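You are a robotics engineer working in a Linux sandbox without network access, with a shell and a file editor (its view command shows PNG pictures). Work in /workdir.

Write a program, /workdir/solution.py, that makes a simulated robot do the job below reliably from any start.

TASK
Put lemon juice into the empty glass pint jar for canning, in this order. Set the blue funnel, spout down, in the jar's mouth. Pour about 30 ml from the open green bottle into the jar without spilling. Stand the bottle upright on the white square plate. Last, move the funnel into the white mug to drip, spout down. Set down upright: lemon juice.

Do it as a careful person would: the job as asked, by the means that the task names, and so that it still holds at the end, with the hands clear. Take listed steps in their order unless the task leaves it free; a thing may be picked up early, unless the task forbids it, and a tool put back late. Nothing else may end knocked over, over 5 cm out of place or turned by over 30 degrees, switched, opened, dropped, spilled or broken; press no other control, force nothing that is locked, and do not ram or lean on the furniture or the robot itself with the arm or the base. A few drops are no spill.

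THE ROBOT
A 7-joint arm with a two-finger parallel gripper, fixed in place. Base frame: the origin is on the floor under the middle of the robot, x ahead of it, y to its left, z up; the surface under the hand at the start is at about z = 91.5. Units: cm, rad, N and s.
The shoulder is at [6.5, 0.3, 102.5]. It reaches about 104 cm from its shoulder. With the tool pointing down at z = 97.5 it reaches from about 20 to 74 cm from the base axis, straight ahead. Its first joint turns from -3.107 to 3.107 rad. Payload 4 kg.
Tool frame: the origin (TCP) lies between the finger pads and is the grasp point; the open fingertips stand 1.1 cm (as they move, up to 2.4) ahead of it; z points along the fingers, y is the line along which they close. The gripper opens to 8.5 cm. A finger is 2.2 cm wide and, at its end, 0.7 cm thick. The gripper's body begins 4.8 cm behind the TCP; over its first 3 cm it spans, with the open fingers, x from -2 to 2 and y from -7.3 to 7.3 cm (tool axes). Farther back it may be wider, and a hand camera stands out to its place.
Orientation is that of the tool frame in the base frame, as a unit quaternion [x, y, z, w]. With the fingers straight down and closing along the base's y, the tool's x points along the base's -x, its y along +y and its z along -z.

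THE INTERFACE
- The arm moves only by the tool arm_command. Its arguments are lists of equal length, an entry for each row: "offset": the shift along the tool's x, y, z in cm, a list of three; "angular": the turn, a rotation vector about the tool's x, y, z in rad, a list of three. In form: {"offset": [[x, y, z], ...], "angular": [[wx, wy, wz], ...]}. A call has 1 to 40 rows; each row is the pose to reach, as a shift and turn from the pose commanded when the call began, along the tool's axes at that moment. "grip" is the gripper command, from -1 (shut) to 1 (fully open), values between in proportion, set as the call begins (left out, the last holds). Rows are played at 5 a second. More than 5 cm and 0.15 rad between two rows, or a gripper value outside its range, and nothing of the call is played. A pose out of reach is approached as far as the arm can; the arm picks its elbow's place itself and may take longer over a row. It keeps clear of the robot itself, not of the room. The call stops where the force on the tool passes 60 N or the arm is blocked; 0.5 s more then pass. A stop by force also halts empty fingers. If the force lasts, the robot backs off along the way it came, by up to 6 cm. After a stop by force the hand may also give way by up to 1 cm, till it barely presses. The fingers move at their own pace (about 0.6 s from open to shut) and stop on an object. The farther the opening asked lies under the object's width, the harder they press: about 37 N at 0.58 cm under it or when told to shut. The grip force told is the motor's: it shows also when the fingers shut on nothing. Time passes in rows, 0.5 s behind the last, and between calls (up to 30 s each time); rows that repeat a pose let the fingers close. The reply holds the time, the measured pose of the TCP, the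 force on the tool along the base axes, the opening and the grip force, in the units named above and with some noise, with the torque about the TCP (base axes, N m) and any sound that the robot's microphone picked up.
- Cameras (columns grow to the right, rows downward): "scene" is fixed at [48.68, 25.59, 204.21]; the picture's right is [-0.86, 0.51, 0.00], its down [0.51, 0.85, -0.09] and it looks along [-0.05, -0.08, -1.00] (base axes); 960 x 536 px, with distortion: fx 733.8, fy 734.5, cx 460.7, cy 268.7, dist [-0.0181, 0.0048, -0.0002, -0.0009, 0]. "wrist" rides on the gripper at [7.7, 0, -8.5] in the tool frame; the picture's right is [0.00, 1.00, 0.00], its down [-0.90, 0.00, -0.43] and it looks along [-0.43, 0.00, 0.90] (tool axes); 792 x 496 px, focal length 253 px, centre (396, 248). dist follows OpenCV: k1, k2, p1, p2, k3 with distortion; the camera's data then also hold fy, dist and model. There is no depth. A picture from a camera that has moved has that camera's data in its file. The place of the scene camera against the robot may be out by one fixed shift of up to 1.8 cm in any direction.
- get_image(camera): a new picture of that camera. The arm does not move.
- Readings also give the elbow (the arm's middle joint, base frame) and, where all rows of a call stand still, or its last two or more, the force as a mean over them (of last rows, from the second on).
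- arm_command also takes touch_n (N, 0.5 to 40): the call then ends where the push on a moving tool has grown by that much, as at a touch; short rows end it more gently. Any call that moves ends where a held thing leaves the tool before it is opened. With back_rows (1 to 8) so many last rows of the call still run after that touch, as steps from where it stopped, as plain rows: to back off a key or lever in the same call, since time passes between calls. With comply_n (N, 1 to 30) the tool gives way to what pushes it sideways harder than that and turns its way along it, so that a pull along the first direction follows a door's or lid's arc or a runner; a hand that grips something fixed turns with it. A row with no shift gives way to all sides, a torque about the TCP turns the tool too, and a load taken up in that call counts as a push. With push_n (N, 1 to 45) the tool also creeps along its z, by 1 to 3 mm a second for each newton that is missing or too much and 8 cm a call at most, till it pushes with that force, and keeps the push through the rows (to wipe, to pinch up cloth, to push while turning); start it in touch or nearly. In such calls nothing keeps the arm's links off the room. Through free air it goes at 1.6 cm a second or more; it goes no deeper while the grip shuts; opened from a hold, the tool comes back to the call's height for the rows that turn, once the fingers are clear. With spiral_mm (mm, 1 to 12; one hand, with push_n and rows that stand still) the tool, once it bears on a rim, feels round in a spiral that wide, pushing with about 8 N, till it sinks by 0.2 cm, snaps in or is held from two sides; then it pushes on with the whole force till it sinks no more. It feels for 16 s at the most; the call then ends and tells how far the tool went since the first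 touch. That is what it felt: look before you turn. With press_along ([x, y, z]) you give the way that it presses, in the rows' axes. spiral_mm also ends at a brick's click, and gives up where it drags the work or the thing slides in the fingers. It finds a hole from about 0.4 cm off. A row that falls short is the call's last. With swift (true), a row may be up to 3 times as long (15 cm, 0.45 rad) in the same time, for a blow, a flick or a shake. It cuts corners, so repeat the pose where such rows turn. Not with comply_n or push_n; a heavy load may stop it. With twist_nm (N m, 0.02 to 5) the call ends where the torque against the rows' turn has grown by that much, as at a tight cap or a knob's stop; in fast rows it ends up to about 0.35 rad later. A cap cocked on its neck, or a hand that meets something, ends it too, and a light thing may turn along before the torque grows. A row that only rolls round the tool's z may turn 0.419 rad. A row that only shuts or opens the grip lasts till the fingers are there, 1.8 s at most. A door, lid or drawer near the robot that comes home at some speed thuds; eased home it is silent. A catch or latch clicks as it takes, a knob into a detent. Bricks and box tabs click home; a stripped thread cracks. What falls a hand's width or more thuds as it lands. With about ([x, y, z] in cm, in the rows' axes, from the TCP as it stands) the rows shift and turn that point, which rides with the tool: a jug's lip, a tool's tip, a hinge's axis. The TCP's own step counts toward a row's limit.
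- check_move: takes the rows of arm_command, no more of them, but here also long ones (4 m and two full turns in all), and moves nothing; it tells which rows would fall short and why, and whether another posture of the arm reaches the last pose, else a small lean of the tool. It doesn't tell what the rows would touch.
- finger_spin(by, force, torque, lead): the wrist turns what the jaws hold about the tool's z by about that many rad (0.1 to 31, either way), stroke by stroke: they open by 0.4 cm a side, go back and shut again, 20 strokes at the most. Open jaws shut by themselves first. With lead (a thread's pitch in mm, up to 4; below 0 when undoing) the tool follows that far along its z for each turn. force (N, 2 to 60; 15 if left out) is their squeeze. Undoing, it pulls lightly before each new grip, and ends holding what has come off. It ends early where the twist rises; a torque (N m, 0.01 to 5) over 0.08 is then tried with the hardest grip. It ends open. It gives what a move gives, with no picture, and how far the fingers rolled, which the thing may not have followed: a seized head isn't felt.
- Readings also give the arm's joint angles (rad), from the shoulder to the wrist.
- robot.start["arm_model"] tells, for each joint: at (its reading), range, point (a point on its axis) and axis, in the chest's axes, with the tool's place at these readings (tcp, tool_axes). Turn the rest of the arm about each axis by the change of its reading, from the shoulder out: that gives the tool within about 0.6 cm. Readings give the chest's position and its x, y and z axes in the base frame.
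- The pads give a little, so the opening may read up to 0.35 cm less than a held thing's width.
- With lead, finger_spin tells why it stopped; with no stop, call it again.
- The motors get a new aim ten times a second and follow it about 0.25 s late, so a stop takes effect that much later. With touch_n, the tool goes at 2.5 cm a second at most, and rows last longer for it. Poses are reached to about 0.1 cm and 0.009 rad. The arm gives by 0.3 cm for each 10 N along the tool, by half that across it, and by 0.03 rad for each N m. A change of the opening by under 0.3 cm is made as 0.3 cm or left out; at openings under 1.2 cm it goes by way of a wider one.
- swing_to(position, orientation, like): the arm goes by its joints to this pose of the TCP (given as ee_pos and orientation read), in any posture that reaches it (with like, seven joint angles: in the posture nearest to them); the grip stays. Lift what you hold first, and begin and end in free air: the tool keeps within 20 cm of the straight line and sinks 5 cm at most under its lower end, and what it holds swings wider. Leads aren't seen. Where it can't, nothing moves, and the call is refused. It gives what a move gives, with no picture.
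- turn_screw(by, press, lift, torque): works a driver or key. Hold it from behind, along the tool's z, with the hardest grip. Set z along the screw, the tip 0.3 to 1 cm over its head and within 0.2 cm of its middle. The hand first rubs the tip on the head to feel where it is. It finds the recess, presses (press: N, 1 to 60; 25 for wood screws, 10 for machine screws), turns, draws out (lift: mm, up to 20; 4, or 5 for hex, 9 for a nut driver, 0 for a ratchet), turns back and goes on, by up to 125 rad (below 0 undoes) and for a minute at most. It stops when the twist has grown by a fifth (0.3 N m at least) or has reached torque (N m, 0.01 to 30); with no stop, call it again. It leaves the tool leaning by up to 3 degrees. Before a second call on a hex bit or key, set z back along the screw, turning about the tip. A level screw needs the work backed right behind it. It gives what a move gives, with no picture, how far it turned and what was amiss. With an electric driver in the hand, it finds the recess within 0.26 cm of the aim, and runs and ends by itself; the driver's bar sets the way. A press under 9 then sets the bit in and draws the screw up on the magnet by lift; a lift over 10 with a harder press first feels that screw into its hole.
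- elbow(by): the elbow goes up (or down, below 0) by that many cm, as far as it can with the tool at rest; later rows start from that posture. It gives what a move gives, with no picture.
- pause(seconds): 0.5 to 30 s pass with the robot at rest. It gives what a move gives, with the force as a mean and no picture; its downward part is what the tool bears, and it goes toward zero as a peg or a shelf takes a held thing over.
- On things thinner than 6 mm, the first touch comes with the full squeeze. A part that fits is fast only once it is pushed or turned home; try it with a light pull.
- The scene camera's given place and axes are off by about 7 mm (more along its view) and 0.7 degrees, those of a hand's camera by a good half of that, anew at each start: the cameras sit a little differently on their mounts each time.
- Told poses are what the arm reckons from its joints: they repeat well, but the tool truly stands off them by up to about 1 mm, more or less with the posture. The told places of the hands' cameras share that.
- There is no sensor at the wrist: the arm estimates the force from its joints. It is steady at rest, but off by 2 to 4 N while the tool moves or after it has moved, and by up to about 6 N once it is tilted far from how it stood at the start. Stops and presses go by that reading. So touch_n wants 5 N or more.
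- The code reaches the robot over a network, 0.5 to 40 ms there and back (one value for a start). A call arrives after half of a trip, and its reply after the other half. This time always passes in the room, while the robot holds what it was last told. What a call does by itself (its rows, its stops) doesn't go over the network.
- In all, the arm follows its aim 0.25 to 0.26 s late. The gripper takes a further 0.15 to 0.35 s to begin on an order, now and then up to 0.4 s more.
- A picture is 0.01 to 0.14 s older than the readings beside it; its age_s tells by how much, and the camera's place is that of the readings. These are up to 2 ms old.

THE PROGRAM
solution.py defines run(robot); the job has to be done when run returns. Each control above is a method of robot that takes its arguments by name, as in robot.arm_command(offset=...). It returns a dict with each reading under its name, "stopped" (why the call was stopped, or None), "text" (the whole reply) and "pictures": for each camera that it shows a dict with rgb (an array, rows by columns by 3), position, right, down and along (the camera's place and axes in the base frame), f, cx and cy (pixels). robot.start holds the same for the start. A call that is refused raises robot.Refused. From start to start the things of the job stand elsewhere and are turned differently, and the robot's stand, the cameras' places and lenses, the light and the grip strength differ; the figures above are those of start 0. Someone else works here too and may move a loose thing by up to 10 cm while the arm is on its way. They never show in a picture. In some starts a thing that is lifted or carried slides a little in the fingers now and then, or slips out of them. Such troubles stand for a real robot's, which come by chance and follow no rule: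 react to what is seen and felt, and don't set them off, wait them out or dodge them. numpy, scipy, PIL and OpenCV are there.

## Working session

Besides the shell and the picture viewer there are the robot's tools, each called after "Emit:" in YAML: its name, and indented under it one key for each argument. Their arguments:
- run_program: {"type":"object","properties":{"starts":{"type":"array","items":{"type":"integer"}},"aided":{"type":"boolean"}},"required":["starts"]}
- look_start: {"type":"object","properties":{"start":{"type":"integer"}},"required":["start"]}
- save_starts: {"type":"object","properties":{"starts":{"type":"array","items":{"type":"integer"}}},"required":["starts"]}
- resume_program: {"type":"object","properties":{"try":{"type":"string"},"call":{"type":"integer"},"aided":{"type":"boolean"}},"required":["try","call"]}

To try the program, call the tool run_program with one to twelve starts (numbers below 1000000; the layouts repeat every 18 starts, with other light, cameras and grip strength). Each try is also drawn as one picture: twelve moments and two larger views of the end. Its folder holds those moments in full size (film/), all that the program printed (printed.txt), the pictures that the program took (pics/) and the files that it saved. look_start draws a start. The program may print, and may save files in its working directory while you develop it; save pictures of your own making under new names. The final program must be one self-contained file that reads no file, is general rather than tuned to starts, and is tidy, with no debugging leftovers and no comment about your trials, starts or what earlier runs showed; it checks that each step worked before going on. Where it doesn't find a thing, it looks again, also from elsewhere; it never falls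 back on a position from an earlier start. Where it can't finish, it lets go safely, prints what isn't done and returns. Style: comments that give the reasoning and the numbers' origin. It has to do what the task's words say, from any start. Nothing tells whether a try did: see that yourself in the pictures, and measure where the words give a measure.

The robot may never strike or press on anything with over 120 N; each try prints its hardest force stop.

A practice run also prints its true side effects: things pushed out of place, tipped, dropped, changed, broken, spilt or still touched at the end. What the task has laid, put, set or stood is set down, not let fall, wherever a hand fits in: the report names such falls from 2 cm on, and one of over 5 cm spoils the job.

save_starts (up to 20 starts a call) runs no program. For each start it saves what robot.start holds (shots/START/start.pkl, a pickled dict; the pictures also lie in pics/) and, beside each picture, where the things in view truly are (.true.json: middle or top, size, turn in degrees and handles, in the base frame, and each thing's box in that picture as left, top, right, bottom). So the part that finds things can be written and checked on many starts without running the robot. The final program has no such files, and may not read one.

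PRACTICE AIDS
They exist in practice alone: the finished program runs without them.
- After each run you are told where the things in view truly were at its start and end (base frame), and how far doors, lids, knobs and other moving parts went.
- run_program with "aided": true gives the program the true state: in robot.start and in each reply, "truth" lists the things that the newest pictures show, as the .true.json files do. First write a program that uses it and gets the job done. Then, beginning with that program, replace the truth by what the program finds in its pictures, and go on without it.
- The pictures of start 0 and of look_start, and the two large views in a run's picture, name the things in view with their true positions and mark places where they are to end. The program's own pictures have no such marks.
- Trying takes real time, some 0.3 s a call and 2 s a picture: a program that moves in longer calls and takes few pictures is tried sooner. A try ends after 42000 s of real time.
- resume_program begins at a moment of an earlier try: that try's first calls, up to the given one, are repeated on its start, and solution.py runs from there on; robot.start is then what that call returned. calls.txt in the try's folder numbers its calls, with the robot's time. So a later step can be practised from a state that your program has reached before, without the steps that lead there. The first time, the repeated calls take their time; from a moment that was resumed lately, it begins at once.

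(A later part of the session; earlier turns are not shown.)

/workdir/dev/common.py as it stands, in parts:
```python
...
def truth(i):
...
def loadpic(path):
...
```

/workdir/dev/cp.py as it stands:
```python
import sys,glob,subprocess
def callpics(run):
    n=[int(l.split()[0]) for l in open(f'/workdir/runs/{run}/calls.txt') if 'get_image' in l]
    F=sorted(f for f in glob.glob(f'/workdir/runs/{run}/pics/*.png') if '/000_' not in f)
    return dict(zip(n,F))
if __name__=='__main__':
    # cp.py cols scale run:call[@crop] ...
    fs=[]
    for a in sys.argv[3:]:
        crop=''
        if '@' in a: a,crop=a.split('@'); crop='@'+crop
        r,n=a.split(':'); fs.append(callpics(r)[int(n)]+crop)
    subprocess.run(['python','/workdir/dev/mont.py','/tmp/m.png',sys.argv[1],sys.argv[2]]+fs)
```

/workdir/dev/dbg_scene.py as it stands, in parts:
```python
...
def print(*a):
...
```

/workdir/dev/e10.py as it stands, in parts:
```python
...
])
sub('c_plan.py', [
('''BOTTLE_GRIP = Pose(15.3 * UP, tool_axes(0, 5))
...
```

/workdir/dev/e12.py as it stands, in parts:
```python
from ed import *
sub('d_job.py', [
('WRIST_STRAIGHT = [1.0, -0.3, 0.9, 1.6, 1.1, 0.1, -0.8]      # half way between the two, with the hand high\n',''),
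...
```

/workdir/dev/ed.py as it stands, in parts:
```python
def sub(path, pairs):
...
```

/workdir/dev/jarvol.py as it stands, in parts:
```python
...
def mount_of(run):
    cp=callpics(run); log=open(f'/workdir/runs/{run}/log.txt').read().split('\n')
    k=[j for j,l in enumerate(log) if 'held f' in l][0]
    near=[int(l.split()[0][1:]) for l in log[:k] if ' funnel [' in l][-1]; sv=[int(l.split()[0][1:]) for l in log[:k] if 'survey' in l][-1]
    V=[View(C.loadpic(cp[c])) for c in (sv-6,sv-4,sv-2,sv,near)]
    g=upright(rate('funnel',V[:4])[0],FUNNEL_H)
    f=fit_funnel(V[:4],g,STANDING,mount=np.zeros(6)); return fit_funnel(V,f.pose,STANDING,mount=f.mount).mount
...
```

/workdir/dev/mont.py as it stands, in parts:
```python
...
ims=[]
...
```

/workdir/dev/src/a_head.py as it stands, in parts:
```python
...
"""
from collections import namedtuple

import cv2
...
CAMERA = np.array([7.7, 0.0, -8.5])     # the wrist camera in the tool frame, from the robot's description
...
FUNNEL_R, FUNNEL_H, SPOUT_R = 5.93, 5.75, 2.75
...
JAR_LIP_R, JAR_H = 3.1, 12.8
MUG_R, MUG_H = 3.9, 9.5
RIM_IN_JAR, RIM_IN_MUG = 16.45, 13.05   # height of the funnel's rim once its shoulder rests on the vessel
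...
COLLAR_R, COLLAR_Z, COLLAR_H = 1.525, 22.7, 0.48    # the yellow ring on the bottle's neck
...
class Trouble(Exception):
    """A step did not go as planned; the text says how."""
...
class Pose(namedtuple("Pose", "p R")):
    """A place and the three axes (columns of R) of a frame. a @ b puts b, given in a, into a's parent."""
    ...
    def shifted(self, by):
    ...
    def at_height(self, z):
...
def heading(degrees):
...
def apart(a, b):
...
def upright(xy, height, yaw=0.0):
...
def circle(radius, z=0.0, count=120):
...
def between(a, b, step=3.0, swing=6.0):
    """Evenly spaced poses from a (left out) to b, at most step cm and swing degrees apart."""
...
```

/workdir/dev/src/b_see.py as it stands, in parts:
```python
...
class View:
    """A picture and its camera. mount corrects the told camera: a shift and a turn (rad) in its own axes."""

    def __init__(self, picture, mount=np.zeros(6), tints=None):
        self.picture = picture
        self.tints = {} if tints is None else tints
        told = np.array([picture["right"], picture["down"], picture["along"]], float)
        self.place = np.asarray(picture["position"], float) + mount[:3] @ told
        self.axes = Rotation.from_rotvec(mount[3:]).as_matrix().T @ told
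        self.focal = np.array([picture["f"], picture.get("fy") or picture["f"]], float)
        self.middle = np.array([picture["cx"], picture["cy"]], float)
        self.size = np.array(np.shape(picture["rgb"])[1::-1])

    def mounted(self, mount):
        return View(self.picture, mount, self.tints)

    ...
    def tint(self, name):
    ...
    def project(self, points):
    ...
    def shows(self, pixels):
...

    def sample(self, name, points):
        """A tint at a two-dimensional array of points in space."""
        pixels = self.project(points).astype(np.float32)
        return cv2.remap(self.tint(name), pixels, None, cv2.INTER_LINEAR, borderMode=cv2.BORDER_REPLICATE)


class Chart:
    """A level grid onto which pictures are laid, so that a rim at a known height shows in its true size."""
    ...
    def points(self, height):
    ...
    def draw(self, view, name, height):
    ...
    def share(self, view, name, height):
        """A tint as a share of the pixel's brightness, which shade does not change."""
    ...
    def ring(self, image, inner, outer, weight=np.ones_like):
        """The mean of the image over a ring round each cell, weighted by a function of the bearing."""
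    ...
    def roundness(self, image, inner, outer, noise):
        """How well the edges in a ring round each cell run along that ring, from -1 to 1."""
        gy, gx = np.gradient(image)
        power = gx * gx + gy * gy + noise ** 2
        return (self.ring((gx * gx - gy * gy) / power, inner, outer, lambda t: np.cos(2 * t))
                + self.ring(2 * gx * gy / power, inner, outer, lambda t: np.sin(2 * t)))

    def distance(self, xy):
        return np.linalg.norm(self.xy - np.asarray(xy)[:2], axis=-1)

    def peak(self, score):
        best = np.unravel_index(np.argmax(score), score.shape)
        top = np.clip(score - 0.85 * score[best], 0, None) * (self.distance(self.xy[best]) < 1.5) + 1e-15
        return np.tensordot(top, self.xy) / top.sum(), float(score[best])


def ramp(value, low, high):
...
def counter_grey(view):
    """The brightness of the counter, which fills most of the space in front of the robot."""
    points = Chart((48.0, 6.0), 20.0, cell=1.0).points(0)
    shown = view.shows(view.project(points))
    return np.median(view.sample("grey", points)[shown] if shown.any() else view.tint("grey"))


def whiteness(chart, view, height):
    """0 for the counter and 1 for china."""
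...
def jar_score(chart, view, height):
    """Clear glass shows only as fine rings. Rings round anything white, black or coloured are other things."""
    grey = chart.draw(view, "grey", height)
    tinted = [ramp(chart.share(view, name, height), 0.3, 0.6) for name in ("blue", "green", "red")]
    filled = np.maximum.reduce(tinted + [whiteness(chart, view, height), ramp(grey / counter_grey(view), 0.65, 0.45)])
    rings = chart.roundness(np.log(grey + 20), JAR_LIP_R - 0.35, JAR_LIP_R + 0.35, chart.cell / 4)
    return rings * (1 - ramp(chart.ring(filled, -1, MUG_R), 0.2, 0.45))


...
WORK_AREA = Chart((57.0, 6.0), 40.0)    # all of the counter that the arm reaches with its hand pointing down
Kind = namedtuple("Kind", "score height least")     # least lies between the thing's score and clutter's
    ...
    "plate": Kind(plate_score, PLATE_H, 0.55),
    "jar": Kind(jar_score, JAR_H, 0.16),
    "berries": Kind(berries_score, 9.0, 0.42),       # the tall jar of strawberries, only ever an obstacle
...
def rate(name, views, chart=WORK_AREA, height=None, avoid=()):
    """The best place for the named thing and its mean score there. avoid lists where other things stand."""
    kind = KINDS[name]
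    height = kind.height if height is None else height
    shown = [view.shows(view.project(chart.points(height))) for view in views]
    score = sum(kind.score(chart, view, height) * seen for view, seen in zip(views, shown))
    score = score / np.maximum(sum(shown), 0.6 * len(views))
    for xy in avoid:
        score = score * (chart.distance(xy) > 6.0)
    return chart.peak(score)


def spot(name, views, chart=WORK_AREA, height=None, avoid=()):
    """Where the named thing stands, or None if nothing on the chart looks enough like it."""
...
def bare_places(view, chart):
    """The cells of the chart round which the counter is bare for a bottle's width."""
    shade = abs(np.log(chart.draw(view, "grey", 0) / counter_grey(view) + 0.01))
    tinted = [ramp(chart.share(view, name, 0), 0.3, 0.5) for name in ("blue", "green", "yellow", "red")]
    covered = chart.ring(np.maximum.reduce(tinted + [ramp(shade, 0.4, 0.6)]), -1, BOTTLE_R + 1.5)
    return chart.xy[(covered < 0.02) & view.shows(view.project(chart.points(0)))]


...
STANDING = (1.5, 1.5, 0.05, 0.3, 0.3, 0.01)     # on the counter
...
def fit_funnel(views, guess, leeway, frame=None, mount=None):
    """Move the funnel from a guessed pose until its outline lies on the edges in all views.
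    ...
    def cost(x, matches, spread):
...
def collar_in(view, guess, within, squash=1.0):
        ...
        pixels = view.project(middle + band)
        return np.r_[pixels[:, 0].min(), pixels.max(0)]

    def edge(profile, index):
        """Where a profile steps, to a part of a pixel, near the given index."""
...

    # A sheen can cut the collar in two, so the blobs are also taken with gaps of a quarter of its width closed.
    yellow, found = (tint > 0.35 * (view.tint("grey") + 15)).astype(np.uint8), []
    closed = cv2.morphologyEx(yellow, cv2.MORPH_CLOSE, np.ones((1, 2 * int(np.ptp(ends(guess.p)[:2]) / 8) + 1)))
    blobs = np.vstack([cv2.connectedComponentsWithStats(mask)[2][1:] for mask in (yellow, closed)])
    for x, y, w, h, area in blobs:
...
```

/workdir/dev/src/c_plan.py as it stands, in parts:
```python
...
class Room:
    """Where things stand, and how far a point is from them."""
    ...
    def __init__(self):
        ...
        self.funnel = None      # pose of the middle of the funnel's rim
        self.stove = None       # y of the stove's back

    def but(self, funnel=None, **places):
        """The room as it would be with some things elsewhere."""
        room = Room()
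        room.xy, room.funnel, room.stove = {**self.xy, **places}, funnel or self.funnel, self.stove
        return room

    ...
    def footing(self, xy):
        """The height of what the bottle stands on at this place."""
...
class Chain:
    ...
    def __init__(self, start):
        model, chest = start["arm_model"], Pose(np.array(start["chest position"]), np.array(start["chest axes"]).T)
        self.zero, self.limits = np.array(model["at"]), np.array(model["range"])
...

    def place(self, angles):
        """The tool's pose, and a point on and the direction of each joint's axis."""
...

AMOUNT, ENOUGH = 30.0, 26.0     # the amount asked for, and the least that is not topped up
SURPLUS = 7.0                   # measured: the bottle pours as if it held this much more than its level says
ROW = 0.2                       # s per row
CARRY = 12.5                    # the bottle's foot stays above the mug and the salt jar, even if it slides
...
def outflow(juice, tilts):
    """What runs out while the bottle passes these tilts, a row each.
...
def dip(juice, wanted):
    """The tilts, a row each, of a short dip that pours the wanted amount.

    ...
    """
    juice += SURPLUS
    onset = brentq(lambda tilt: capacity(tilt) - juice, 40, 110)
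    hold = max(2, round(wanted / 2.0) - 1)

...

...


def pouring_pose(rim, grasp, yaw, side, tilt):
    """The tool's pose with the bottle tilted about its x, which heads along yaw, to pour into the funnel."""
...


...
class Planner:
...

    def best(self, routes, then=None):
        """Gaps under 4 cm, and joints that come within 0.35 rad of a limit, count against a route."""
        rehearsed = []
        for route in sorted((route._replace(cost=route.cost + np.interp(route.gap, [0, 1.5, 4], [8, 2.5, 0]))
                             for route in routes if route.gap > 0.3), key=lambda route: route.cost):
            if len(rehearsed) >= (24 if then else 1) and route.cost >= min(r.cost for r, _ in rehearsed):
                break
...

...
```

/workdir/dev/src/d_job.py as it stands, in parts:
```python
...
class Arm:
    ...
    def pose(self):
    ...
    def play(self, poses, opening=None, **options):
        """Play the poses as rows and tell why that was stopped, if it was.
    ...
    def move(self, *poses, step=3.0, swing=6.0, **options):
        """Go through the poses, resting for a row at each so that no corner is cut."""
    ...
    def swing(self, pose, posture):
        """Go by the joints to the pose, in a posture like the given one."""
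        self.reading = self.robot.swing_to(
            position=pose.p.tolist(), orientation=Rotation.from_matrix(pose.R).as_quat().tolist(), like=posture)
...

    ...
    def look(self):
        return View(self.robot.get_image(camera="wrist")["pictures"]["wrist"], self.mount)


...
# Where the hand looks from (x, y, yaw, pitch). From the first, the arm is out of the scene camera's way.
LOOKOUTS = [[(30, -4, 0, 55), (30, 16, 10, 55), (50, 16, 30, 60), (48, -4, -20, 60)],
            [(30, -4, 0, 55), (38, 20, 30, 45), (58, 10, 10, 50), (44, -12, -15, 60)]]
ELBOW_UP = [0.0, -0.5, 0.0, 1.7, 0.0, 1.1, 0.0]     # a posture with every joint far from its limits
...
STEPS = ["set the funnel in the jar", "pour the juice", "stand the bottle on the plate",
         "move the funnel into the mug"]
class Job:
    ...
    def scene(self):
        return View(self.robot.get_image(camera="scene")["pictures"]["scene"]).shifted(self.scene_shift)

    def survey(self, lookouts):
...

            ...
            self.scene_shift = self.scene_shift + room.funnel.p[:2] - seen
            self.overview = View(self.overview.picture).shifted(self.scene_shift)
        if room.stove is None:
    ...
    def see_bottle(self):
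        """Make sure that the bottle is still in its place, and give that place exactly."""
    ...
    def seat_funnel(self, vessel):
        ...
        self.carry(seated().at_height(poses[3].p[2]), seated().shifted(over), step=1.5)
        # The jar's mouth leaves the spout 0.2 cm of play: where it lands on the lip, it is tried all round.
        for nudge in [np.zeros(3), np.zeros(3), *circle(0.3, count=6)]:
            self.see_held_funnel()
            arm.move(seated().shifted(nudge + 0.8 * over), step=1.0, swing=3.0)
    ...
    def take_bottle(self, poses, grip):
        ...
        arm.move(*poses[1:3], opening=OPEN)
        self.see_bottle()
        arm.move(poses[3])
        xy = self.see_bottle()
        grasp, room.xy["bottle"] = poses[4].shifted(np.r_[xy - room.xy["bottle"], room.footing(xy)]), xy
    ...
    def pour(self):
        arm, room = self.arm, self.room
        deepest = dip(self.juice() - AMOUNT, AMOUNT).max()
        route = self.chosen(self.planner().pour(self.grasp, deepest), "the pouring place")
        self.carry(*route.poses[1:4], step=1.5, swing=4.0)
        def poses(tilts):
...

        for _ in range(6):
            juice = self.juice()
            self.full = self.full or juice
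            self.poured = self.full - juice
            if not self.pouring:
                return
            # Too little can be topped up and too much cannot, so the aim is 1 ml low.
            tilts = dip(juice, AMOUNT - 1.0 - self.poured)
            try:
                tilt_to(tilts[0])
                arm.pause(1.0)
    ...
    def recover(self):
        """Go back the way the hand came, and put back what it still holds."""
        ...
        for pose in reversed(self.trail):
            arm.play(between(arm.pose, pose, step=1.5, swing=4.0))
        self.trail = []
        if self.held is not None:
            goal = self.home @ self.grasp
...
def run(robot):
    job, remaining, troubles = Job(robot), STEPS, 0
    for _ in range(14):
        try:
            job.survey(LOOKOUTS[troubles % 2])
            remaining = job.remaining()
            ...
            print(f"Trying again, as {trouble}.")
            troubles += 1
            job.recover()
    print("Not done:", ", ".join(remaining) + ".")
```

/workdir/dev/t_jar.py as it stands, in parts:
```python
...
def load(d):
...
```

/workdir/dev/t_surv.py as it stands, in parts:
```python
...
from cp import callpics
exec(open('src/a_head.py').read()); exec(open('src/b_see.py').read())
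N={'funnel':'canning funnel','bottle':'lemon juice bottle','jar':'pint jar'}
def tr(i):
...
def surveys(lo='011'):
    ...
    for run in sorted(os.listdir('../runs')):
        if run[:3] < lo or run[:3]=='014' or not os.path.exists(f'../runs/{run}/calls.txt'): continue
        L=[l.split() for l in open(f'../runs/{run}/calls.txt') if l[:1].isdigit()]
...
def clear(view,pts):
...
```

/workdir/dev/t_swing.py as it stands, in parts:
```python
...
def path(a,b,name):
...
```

View /tmp/m.png

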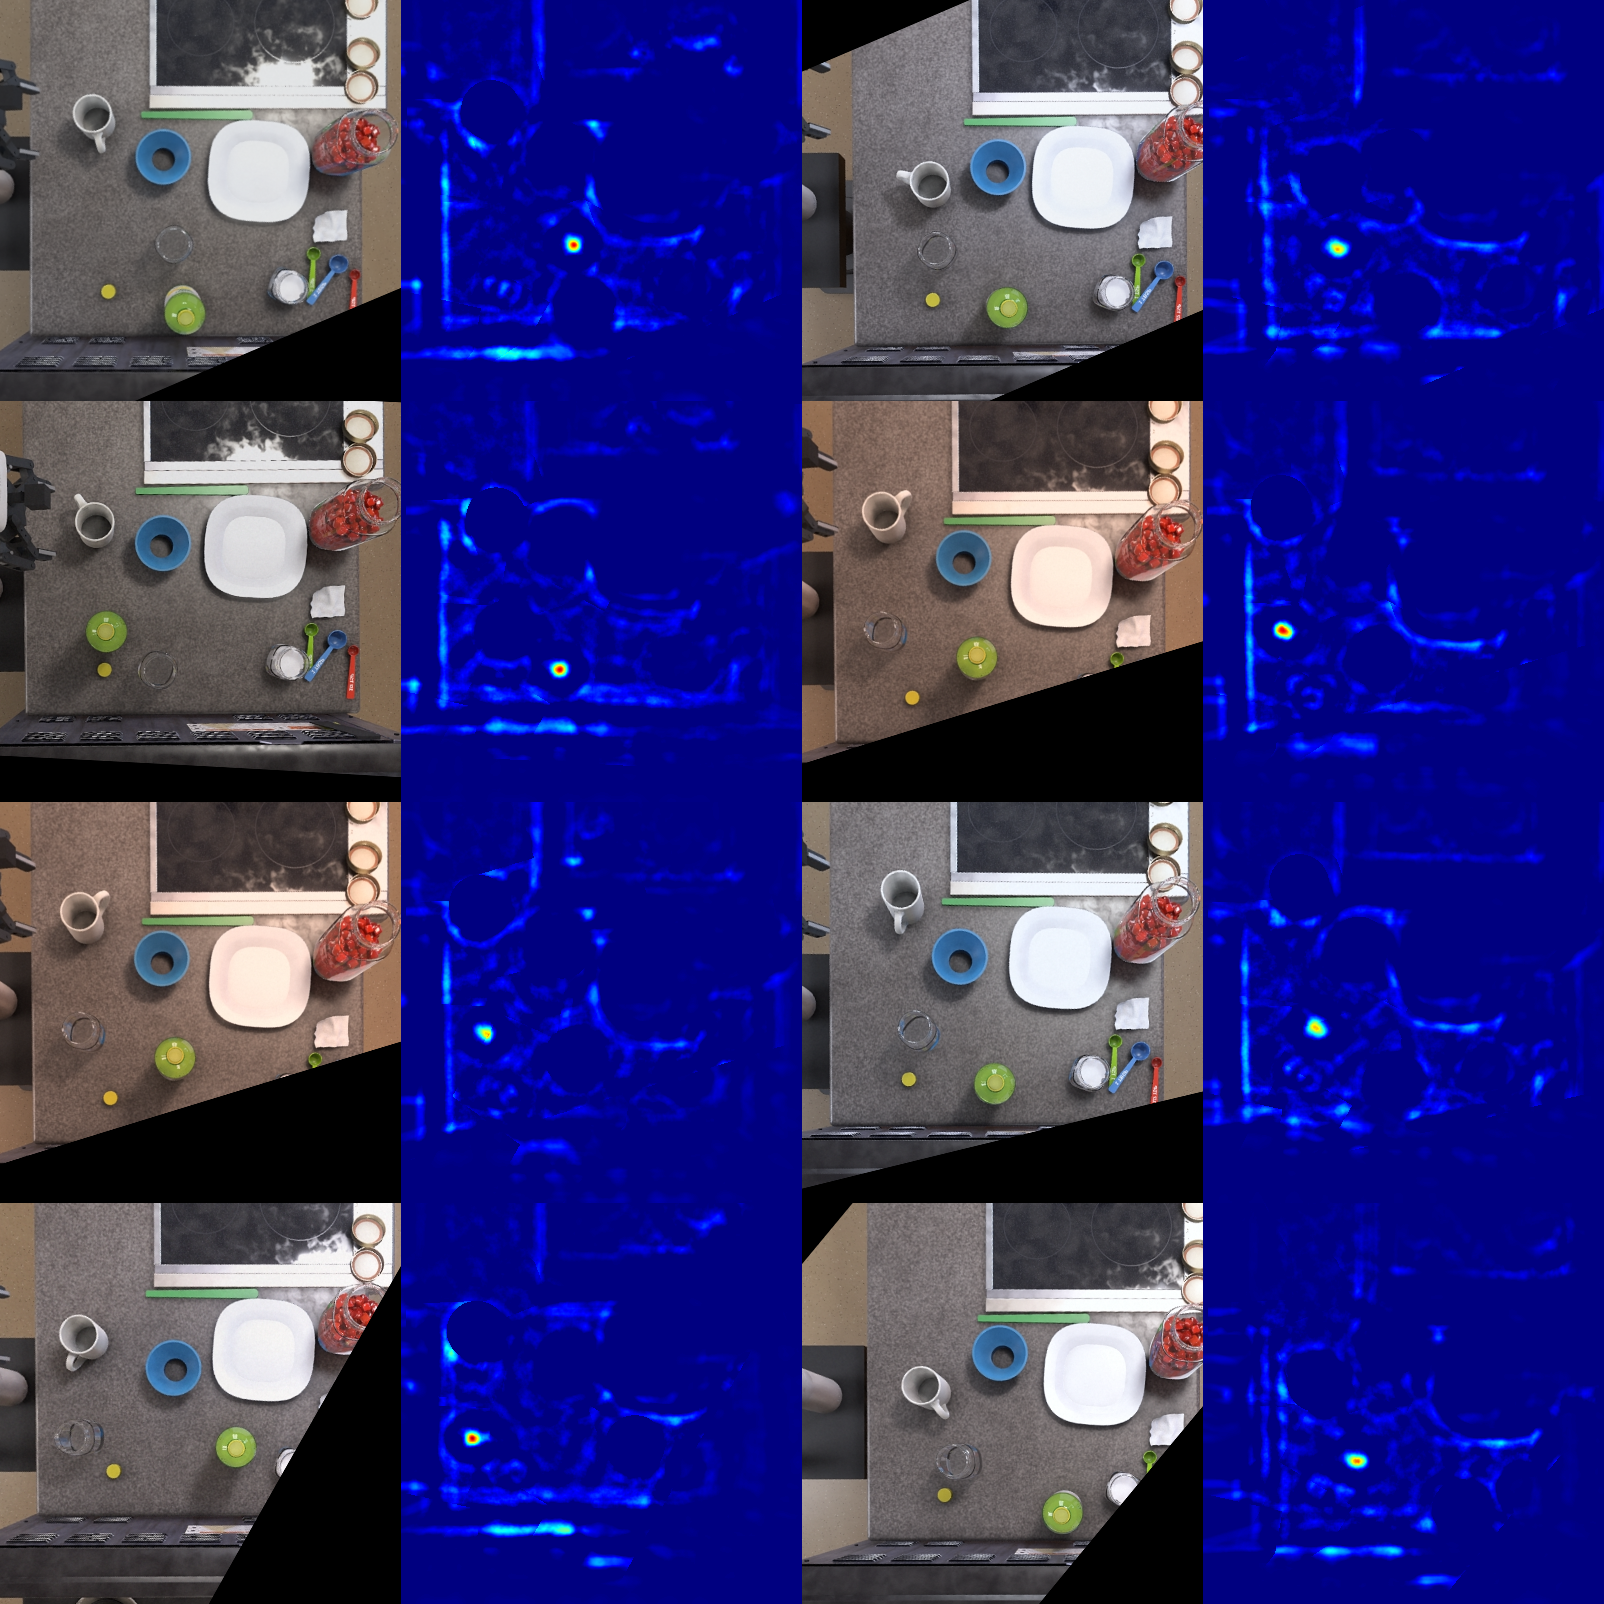

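```bash
cd /workdir/dev; cat > t_jar2.py <<'EOF'
exec(open("t_jar.py").read().rsplit("if __name__",1)[0])
ch=WORK_AREA; pts=ch.points(JAR_H); res={}
def rnd(image,a,b,noise,n,sharp):
    gy,gx=np.gradient(image); power=gx*gx+gy*gy+noise**2; c,s=(gx*gx-gy*gy)/power,2*gx*gy/power
    W=(lambda t:1+np.cos(t)) if sharp==0 else (lambda t:np.pi*np.clip(np.cos(t),0,None)) if sharp==1 else (lambda t:4*np.clip(np.cos(t),0,None)**2)
    return np.min([ch.ring(c,a,b,lambda t:np.cos(2*t)*W(t-k))+ch.ring(s,a,b,lambda t:np.sin(2*t)*W(t-k)) for k in np.arange(n)*2*np.pi/n],0)
def variants(v):
    grey=ch.draw(v,'grey',JAR_H)
    tinted=[ramp(ch.share(v,n,JAR_H),.3,.6) for n in ('blue','green','red')]
    filled=np.maximum.reduce(tinted+[whiteness(ch,v,JAR_H),ramp(grey/counter_grey(v),.65,.45)])
    k=(1-ramp(ch.ring(filled,-1,MUG_R),.2,.45)); L=np.log(grey+20)
    return {f'r{a}-{b}n{n}s{sh}':rnd(L,a,b,n,4,sh)*k for a,b in ((2.75,3.45),(2.4,3.8)) for n in (.03,.05) for sh in (0,1,2)}
for d in D:
    V=load(d); S=[variants(v) for v in V]; cl=np.array([clear(v,pts) for v in V])
    cos=np.array([(v.place[2]-pts[...,2])/np.linalg.norm(v.place-pts,axis=-1) for v in V])
    ok=np.ones(pts.shape[:2],bool)
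    for a in d[5]: ok&=ch.distance(a)>6
    near=ch.distance(d[4])<2; far=(ch.distance(d[4])>6)&ok
    for name in S[0]:
        for dil in (1,5):
            sc=np.array([cv2.dilate(s[name],cv2.getStructuringElement(cv2.MORPH_ELLIPSE,(dil,dil))) for s in S])
            for p,fl in ((0,3),(4,2),(8,1.5)):
                w=cl*cos**p; m=(sc*w).sum(0)/np.maximum(w.sum(0),fl)
                res.setdefault((name,dil,p,fl),[]).append((m[near].max(),m[far].max()))
    del V,S
out=[]
for k,l in res.items():
    l=np.array(l); out.append((l[:,0].min()/l[:,1].max(),k,l[:,0].min(),np.median(l[:,0]),np.median(l[:,1]),l[:,1].max(),(l[:,0]/l[:,1]).min()))
out=sorted(out)[::-1]
for o in out[:14]+[o for o in out if o[1][2]==0 and o[1][1]==1][:4]: print(f'{o[0]:.2f}',o[1],np.round(o[2:],3))
EOF
timeout 575 python t_jar2.py
```

```text
1.94 ('r2.4-3.8n0.05s2', 5, 4, 2) [0.166 0.219 0.047 0.086 2.039]
1.85 ('r2.4-3.8n0.05s2', 1, 4, 2) [0.131 0.188 0.039 0.071 1.926]
1.81 ('r2.4-3.8n0.05s2', 5, 0, 3) [0.122 0.203 0.048 0.067 1.809]
1.80 ('r2.4-3.8n0.05s2', 5, 8, 1.5) [0.181 0.236 0.053 0.1   1.803]
1.74 ('r2.4-3.8n0.05s1', 5, 4, 2) [0.168 0.233 0.055 0.097 1.836]
1.73 ('r2.4-3.8n0.05s2', 1, 0, 3) [0.096 0.163 0.043 0.056 1.846]
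1.71 ('r2.4-3.8n0.05s2', 1, 8, 1.5) [0.147 0.207 0.044 0.086 1.714]
1.71 ('r2.4-3.8n0.05s1', 5, 0, 3) [0.124 0.212 0.053 0.072 1.761]
1.68 ('r2.4-3.8n0.05s1', 1, 4, 2) [0.138 0.197 0.049 0.082 1.73 ]
1.68 ('r2.4-3.8n0.05s1', 1, 0, 3) [0.101 0.175 0.043 0.06  1.999]
1.64 ('r2.75-3.45n0.05s2', 5, 4, 2) [0.189 0.255 0.063 0.115 1.759]
1.62 ('r2.4-3.8n0.03s2', 1, 8, 1.5) [0.173 0.245 0.061 0.107 1.745]
1.62 ('r2.4-3.8n0.03s2', 5, 8, 1.5) [0.218 0.282 0.071 0.135 1.696]
1.61 ('r2.4-3.8n0.03s2', 1, 4, 2) [0.143 0.223 0.052 0.089 2.001]
1.73 ('r2.4-3.8n0.05s2', 1, 0, 3) [0.096 0.163 0.043 0.056 1.846]
1.68 ('r2.4-3.8n0.05s1', 1, 0, 3) [0.101 0.175 0.043 0.06  1.999]
1.53 ('r2.4-3.8n0.03s1', 1, 0, 3) [0.111 0.213 0.054 0.072 1.856]
1.53 ('r2.4-3.8n0.03s2', 1, 0, 3) [0.105 0.201 0.053 0.069 1.797]
```

```bash
cd /workdir/dev; cat ed.py; cat > /tmp/e.py <<'EOF'
import sys; sys.path.insert(0, '/workdir/dev')
from ed import *
sub('b_see.py', [
('''    def sample(self, name, points):''',
'''    def sees(self, points):
        """Whether points lie in the picture and, for the wrist camera, not behind the open hand."""
        pixels = self.project(points)
        right, down = np.moveaxis((pixels - self.middle) / self.focal, -1, 0)
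        # The palm's edge, the gap between the fingers, and their tips and arms, as the wrist pictures show them.
        hand = (down > 0.55) | ((abs(right) > 0.28) & (down > np.maximum(0.08, abs(right) / 2 - 0.17)))
        return self.shows(pixels) & ~(hand & self.on_wrist)

    def sample(self, name, points):'''),
('''    def __init__(self, picture, mount=np.zeros(6), tints=None):
        self.picture = picture
''','''    def __init__(self, picture, on_wrist, mount=np.zeros(6), tints=None):
        self.picture, self.on_wrist = picture, on_wrist
'''),
("return View(self.picture, mount, self.tints)", "return View(self.picture, self.on_wrist, mount, self.tints)"),
('''        """How well the edges in a ring round each cell run along that ring, from -1 to 1."""
        gy, gx = np.gradient(image)
        power = gx * gx + gy * gy + noise ** 2
        return (self.ring((gx * gx - gy * gy) / power, inner, outer, lambda t: np.cos(2 * t))
                + self.ring(2 * gx * gy / power, inner, outer, lambda t: np.sin(2 * t)))
''','''        """How well the edges in a ring round each cell run along that ring, from -1 to 1.

        The worst of its four sides counts, as a straight edge fits one side well.
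        """
        gy, gx = np.gradient(image)
        power = gx * gx + gy * gy + noise ** 2

        def side(bearing, wave):
            return lambda t: wave(2 * t) * 4 * np.maximum(np.cos(t - bearing), 0) ** 2

        return np.min([self.ring((gx * gx - gy * gy) / power, inner, outer, side(bearing, np.cos))
                       + self.ring(2 * gx * gy / power, inner, outer, side(bearing, np.sin))
                       for bearing in np.arange(4) * np.pi / 2], axis=0)
'''),
("JAR_LIP_R - 0.35, JAR_LIP_R + 0.35, chart.cell / 4)", "JAR_LIP_R - 0.7, JAR_LIP_R + 0.7, chart.cell / 4)"),
('"jar": Kind(jar_score, JAR_H, 0.16)', '"jar": Kind(jar_score, JAR_H, 0.07)'),
("shown = [view.shows(view.project(chart.points(height))) for view in views]", "shown = [view.sees(chart.points(height)) for view in views]"),
("return chart.xy[(covered < 0.02) & view.shows(view.project(chart.points(0)))]", "return chart.xy[(covered < 0.02) & view.sees(chart.points(0))]"),
("    shown = view.shows(view.project(points))\n", "    shown = view.sees(points)\n"),
('''    # A sheen can cut the collar in two, so the blobs are also taken with gaps of a quarter of its width closed.
    yellow, found = (tint > 0.35 * (view.tint("grey") + 15)).astype(np.uint8), []
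''','''    # Opening the mask takes off slivers of the stove's orange sticker. A sheen can cut the collar in two, so
    # the blobs are also taken with gaps of a quarter of its width closed.
    yellow, found = (tint > 0.35 * (view.tint("grey") + 15)).astype(np.uint8), []
    yellow = cv2.morphologyEx(yellow, cv2.MORPH_OPEN, np.ones((3, 1)))
'''),
])
sub('c_plan.py', [
('''AMOUNT, ENOUGH = 30.0, 26.0     # the amount asked for, and the least that is not topped up
SURPLUS = 7.0                   # measured: the bottle pours as if it held this much more than its level says
''','''AMOUNT, ENOUGH = 30.0, 27.0     # the amount asked for, and the least that is not topped up
FIRST_DIP = 21.0                # too much cannot be taken back, and a first dip can give a third more than meant
SURPLUS = 12.0                  # measured: the bottle pours as if it held about this much more than its level says
'''),
("    juice += SURPLUS\n", ""),
('''def pouring_pose(''','''def surplus_shown(juice, tilts, poured):
    """The surplus that explains what a dip gave. It varies, as the bottle can sit a degree askew in the pads."""
    spread = SURPLUS + np.linspace(-35, 35, 15)
    return float(np.interp(poured, [outflow(juice + surplus, tilts) for surplus in spread], spread))


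def pouring_pose('''),
('''        self.stove = None       # y of the stove's back
''','''        self.stove = None       # y of the stove's back
        self.snags = []         # places of the tool at which a step failed
'''),
('''        room = Room()
        room.xy, room.funnel, room.stove = {**self.xy, **places}, funnel or self.funnel, self.stove
''','''        room = copy.copy(self)
        room.xy, room.funnel = {**self.xy, **places}, funnel or self.funnel
'''),
('''    def best(self, routes, then=None):
        """Gaps under 4 cm, and joints that come within 0.35 rad of a limit, count against a route."""
        rehearsed = []
        for route in sorted((route._replace(cost=route.cost + np.interp(route.gap, [0, 1.5, 4], [8, 2.5, 0]))
                             for route in routes if route.gap > 0.3), key=lambda route: route.cost):
''','''    def priced(self, route):
        """Gaps under 4 cm count against a route, and so does passing where a step has failed before."""
        snags = sum(any(np.linalg.norm(pose.p - snag) < 2.0 for pose in route.poses) for snag in self.room.snags)
        return route._replace(cost=route.cost + np.interp(route.gap, [0, 1.5, 4], [8, 2.5, 0]) + 1.5 * snags)

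    def best(self, routes, then=None):
        """The cheapest route that the arm can follow; a joint within 0.35 rad of its limit adds to the cost."""
        rehearsed = []
        for route in sorted((self.priced(route) for route in routes if route.gap > 0.3), key=lambda route: route.cost):
'''),
])
sub('a_head.py', [("from collections import namedtuple\n", "import copy\nfrom collections import namedtuple\n")])
sub('d_job.py', [
('["pictures"]["wrist"], self.mount)', '["pictures"]["wrist"], True, self.mount)'),
('["pictures"]["scene"]).shifted(self.scene_shift)', '["pictures"]["scene"], False).shifted(self.scene_shift)'),
("View(self.overview.picture).shifted", "View(self.overview.picture, False).shifted"),
('''LOOKOUTS = [[(30, -4, 0, 55), (30, 16, 10, 55), (50, 16, 30, 60), (48, -4, -20, 60)],
            [(30, -4, 0, 55), (38, 20, 30, 45), (58, 10, 10, 50), (44, -12, -15, 60)]]''',
'''LOOKOUTS = [[(30, -4, 0, 55), (27, 15, 15, 66), (50, 16, 30, 60), (48, -4, -20, 60)],
            [(27, -9, -10, 64), (26, 8, 10, 68), (36, 22, 30, 62), (56, 10, 10, 52)]]'''),
('''        # The jar's mouth leaves the spout 0.2 cm of play: where it lands on the lip, it is tried all round.
        for nudge in [np.zeros(3), np.zeros(3), *circle(0.3, count=6)]:
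''','''        # The jar's mouth leaves the spout 0.15 cm of play. Where it lands on the lip, it is tried round about,
        # at places that are spread evenly like a sunflower's seeds.
        for nudge in [0.13 * np.sqrt(k) * heading(137.5 * k) for k in range(14)]:
'''),
('''        self.see_bottle()
        arm.move(poses[3])
''','''        xy = room.xy["bottle"]
        seen = spot("collar", [arm.look()], Chart(xy, 5.0, cell=0.1), room.footing(xy) + COLLAR_Z)
        if seen is None or apart(seen, xy) > 2.0:
            raise Trouble("the bottle is no longer there")
        arm.move(poses[3])
'''),
("        deepest = dip(self.juice() - AMOUNT, AMOUNT).max()\n", "        deepest = dip(self.juice() - AMOUNT, FIRST_DIP).max()\n"),
('''        for _ in range(6):
            juice = self.juice()
            self.full = self.full or juice
            self.poured = self.full - juice
            if not self.pouring:
                return
            # Too little can be topped up and too much cannot, so the aim is 1 ml low.
            tilts = dip(juice, AMOUNT - 1.0 - self.poured)
            try:
''','''        surplus, before, tilts = SURPLUS, None, None
        for _ in range(6):
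            juice = self.juice()
            self.full = self.full or juice
            self.poured = self.full - juice
            if not self.pouring:
                return
            if before is not None:
                surplus = surplus_shown(before, tilts, before - juice)
            before, tilts = juice, dip(juice + surplus, min(AMOUNT - self.poured, FIRST_DIP))
            try:
'''),
('''            arm.play(between(arm.pose, pose, step=1.5, swing=4.0))
        self.trail = []
''','''            # What has slid hangs lower than it did on the way out, so the way back is felt for.
            arm.play(between(arm.pose, pose, step=1.5, swing=4.0), touch_n=10.0)
        self.trail = []
'''),
('''            troubles += 1
            job.recover()
''','''            job.room.snags.append(job.arm.pose.p)
            job.recover()
'''),
("    job, remaining, troubles = Job(robot), STEPS, 0\n", "    job, remaining = Job(robot), STEPS\n"),
("LOOKOUTS[troubles % 2]", "LOOKOUTS[len(job.room.snags) % 2]"),
])
EOF
python /tmp/e.py; cat t_run.py | head -30; cat t_col.py | head -30
```

```text
def sub(path, pairs):
    s=open('/workdir/dev/src/'+path).read()
    for a,b in pairs:
        assert s.count(a)==1,(s.count(a),a)
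        s=s.replace(a,b)
    open('/workdir/dev/src/'+path,'w').write(s)
def cut(path,a,b,new):
    s=open('/workdir/dev/src/'+path).read(); assert s.count(a)==1,(s.count(a),a); i=s.index(a); j=s.index(b,i+1) if b else len(s)
    open('/workdir/dev/src/'+path,'w').write(s[:i]+new+s[j:])
import sys,glob,os; sys.path.insert(0,'/workdir/dev')
from t_spot import tr, C
for f in 'a_head b_see c_plan'.split(): exec(open(f'/workdir/dev/src/{f}.py').read())
def wr(run): return sorted(glob.glob(f'/workdir/runs/{run}/pics/*_wrist.png'))
def calib(run):
    F=wr(run); i=int(run.split('start')[1])%18; V=[View(C.loadpic(f)) for f in F[1:5]+[F[6]]]
    g=upright(rate('funnel',V[:4],Chart(tr(i)['funnel'],15))[0],FUNNEL_H)
    f=fit_funnel(V[:4],g,STANDING,mount=np.zeros(6))
    f=fit_funnel(V,f.pose,STANDING,mount=f.mount)
    return f.mount
def pic(run,n,m): return View(C.loadpic(f'/workdir/runs/{run}/pics/{n:03d}_wrist.png'),m)
def flat(v,xy,h,half=7,cell=.035,rings=()):
    ch=Chart(xy,half,cell); px=v.project(ch.points(h)).astype(np.float32)
    im=cv2.remap(v.picture['rgb'][...,::-1].copy(),px,None,cv2.INTER_CUBIC)
    for c,r,col in rings:
        for p in circle(r,0,40): cv2.circle(im,tuple(np.round((p[:2]+c-ch.xy[0,0])/cell).astype(int)),1,col,-1)
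    return im
def grid(ims,cols,path):
    while len(ims)%cols: ims.append(ims[0]*0)
    cv2.imwrite(path,np.vstack([np.hstack(ims[k:k+cols]) for k in range(0,len(ims),cols)]))
exec(open('t_held.py').read().split("if __name__")[0])
for run,n,xy in (('015_start0',15,(52.5,29)),('015_start2',15,(53.4,27.4)),('015_start10',15,(50.9,28.1)),('015_start10',30,(50.9,28.1)),('013_start0',15,(52.5,29))):
    m=np.load(f'/tmp/mount_013_{run[4:]}.npy'); v=View(C.loadpic(callpics(run)[n]),m)
    c=collar_in(v,upright(xy,COLLAR_Z),1.5); print(run,n,None if c is None else (c-upright(xy,COLLAR_Z).p).round(2))
```

```bash
cd /workdir/dev; grep -c "snags" src/c_plan.py src/d_job.py; grep -c "def sees" src/b_see.py; cat > /tmp/e.py <<'EOF'
import sys; sys.path.insert(0, '/workdir/dev')
from ed import *
sub('d_job.py', [
('''            # What has slid hangs lower than it did on the way out, so the way back is felt for.
            arm.play(between(arm.pose, pose, step=1.5, swing=4.0), touch_n=10.0)
''','''            # What has slid hangs lower than it did on the way out, so going down is left to the touch below.
            arm.play(between(arm.pose, pose.at_height(max(pose.p[2], arm.pose.p[2])), step=1.5, swing=4.0))
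'''),
])
EOF
python /tmp/e.py
cat > lib.py <<'EOF'
"""offline helpers for the current sources"""
import sys,glob,re,os,pickle,json
sys.path.insert(0,'/workdir/dev'); os.chdir('/workdir/dev')
import common as C
from cp import callpics
for _f in 'a_head b_see c_plan d_job'.split(): exec(open(f'/workdir/dev/src/{_f}.py').read())
def V_(f,m=np.zeros(6)): return View(C.loadpic(f),'wrist' in f,m)
def tr(i):
    N={'funnel':'canning funnel','bottle':'lemon juice bottle','jar':'pint jar'}
    T=C.truth(i%18); o={k:np.array(T[v]['centre'][:2]) for k,v in N.items() if v in T}
    for k,t in T.items():
        if 'mug' in k: o['mug']=np.array(t['centre'][:2])-1.9*heading(t['yaw'])[:2]
        if 'plate' in k: o['plate']=np.array(t['centre'][:2])
        if 'gallon' in k: o['berries']=np.array(t['centre'][:2])
    return o
def log(run): return open(f'/workdir/runs/{run}/log.txt').read().split('\n')
def num(l): return int(re.search(r'#(\d+)',l).group(1))
def vec(s): return np.array(s.replace(',',' ').split(),float)
def runs(lo): return [r for r in sorted(os.listdir('../runs')) if r[:3]>=lo and r[:3]!='014' and os.path.exists(f'../runs/{r}/log.txt')]
def surveys(run):
    L=[l.split() for l in open(f'../runs/{run}/calls.txt') if l[:1].isdigit()]; k=[l[-1] for l in L]; cp=callpics(run)
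    for i in range(len(k)-8):
        if k[i:i+3]==['swing_to','get_image','get_image'] and 'scene' in cp.get(int(L[i+1][0]),''):
            n=int(L[i+1][0]); yield n,[cp[c] for c in cp if c>=n][:5]
def mount_of(run):
    p=f'/tmp/mount2_{run}.npy'
    if not os.path.exists(p):
        cp=callpics(run); L=log(run); ks=[j for j,l in enumerate(L) if 'held f' in l]
        near=[num(l) for l in L[:ks[0]] if ' funnel [' in l][-1] if ks else None
        F=[F for n,F in surveys(run) if near is None or n<near][-1]; V=[V_(f) for f in F[1:]]
        f=fit_funnel(V,upright(rate('funnel',V)[0],FUNNEL_H),STANDING,mount=np.zeros(6))
        if near: f=fit_funnel(V+[V_(cp[near])],f.pose,STANDING,mount=f.mount)
        np.save(p,f.mount)
    return np.load(p)
def toolpose(p):
    R=np.array([p['right'],p['down'],p['along']]).T@np.array([[0,1,0],[-.9063,0,-.4226],[-.4226,0,.9063]]); return Pose(np.array(p['position'])-R@CAMERA,R)
def grid(ims,cols,path='/tmp/m.png'):
    while len(ims)%cols: ims.append(ims[0]*0)
    cv2.imwrite(path,np.vstack([np.hstack(ims[k:k+cols]) for k in range(0,len(ims),cols)]))
def setup(F,m):
    S,W=V_(F[0]),[V_(f,m) for f in F[1:]]
    hs=(FUNNEL_H,RIM_IN_MUG,RIM_IN_JAR); R=[rate('funnel',W,height=h) for h in hs]; b=int(np.argmax([s for _,s in R]))
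    seen=spot('funnel',[S],Chart(R[b][0],10.),hs[b])
    if seen is not None and apart(seen,R[b][0])<4: S=S.shifted(R[b][0]-seen)
    return S,W,b,R[b]
EOF
cat > t1.py <<'EOF'
exec(open('/workdir/dev/lib.py').read())
for r in runs(sys.argv[1]):
    m=mount_of(r); l=list(surveys(r))
    for n,F in (l[:2] if r=='018_start24' else [l[0],l[-1]]):
        S,W,b,(f,fs)=setup(F,m); V=W+[S]; s=f'{r:12s}{n:4d} f{b} {fs:.2f} '; P={}
        for k in ('bottle','plate','berries','mug','jar'):
            if (k,b) in (('jar',2),('mug',1)): s+=' '*15; P[k]=f; continue
            av=[f,P['bottle'],P['mug']] if k=='jar' else []
            xy,sc=rate(k,V,avoid=av); P[k]=xy
            s+=f"{k[:3]} {sc:.2f}/{rate(k,V,avoid=av+[xy]+([xy+6*heading(a)[:2] for a in range(0,360,45)] if k in('plate','berries') else []))[1]:.2f} "
        s+=f"col {rate('collar',W,Chart(P['bottle'],4.,.1))[1]:.2f} jar err {apart(P['jar'],tr(int(r.split('start')[1]))['jar']):.2f}"
        print(s,flush=True)
EOF
timeout 560 python t1.py 017
```

```text
src/c_plan.py:3
src/d_job.py:2
1
017_start0     4 f0 0.96 bot 0.72/0.19 pla 0.84/0.41 ber 0.65/0.31 mug 0.52/0.12 jar 0.17/0.05 col 0.46 jar err 0.47
017_start0   145 f1 0.81 bot 0.77/0.18 pla 0.58/0.38 ber 0.48/0.12                jar 0.23/0.04 col 0.37 jar err 0.14
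017_start1     4 f0 0.89 bot 0.81/0.15 pla 0.75/0.26 ber 0.58/0.30 mug 0.68/0.12 jar 0.18/0.04 col 0.33 jar err 0.23
017_start1   121 f1 0.72 bot 0.78/0.17 pla 0.47/0.34 ber 0.50/0.09                jar 0.24/0.03 col 0.25 jar err 0.20
017_start10    4 f0 0.89 bot 0.78/0.15 pla 0.75/0.36 ber 0.69/0.27 mug 0.57/0.14 jar 0.17/0.03 col 0.46 jar err 0.32
017_start10  136 f1 0.96 bot 0.70/0.17 pla 0.40/0.38 ber 0.56/0.08                jar 0.24/0.04 col 0.28 jar err 0.24
017_start3     4 f0 0.96 bot 0.80/0.11 pla 0.84/0.32 ber 0.54/0.32 mug 0.62/0.21 jar 0.17/0.04 col 0.19 jar err 0.20
017_start3   112 f1 0.92 bot 0.84/0.17 pla 0.56/0.31 ber 0.51/0.09                jar 0.23/0.03 col 0.16 jar err 0.26
018_start20    4 f0 0.89 bot 0.78/0.16 pla 0.85/0.34 ber 0.60/0.26 mug 0.40/0.14 jar 0.20/0.05 col 0.54 jar err 0.06
018_start20  210 f1 0.75 bot 0.82/0.18 pla 0.52/0.34 ber 0.48/0.09                jar 0.24/0.04 col 0.40 jar err 0.13
018_start22    4 f0 0.89 bot 0.76/0.17 pla 0.83/0.31 ber 0.68/0.38 mug 0.54/0.13 jar 0.14/0.03 col 0.44 jar err 0.15
018_start22  150 f1 0.95 bot 0.83/0.18 pla 0.48/0.32 ber 0.66/0.11                jar 0.24/0.03 col 0.29 jar err 0.05
018_start23    4 f0 0.86 bot 0.74/0.08 pla 0.78/0.25 ber 0.63/0.32 mug 0.56/0.10 jar 0.19/0.04 col 0.42 jar err 0.15
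018_start23  131 f1 0.80 bot 0.83/0.16 pla 0.47/0.36 ber 0.53/0.09                jar 0.29/0.03 col 0.35 jar err 0.10
018_start24    4 f0 0.87 bot 0.61/0.10 pla 0.83/0.35 ber 0.65/0.27 mug 0.39/0.11 jar 0.14/0.05 col 0.59 jar err 0.63
018_start24   15 f0 0.79 bot 0.66/0.13 pla 0.82/0.35 ber 0.65/0.22 mug 0.60/0.13 jar 0.13/0.05 col 0.53 jar err 2.26
018_start25    4 f0 0.90 bot 0.77/0.15 pla 0.78/0.26 ber 0.62/0.29 mug 0.51/0.14 jar 0.15/0.04 col 0.46 jar err 0.32
018_start25  131 f1 0.74 bot 0.81/0.17 pla 0.50/0.33 ber 0.51/0.08                jar 0.19/0.04 col 0.31 jar err 0.23
018_start26    4 f0 0.90 bot 0.78/0.15 pla 0.80/0.24 ber 0.65/0.34 mug 0.66/0.12 jar 0.15/0.03 col 0.44 jar err 0.47
018_start26  155 f1 0.81 bot 0.79/0.16 pla 0.57/0.32 ber 0.56/0.10                jar 0.21/0.03 col 0.36 jar err 0.38
018_start27    4 f0 0.85 bot 0.73/0.23 pla 0.83/0.23 ber 0.73/0.43 mug 0.56/0.17 jar 0.15/0.03 col 0.46 jar err 0.84
018_start27  233 f1 0.94 bot 0.81/0.17 pla 0.50/0.31 ber 0.72/0.13                jar 0.23/0.02 col 0.32 jar err 0.31
018_start29    4 f0 0.93 bot 0.76/0.16 pla 0.87/0.41 ber 0.63/0.27 mug 0.61/0.16 jar 0.18/0.04 col 0.40 jar err 0.37
018_start29  131 f1 0.94 bot 0.80/0.14 pla 0.60/0.42 ber 0.49/0.09                jar 0.24/0.05 col 0.32 jar err 0.50
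```

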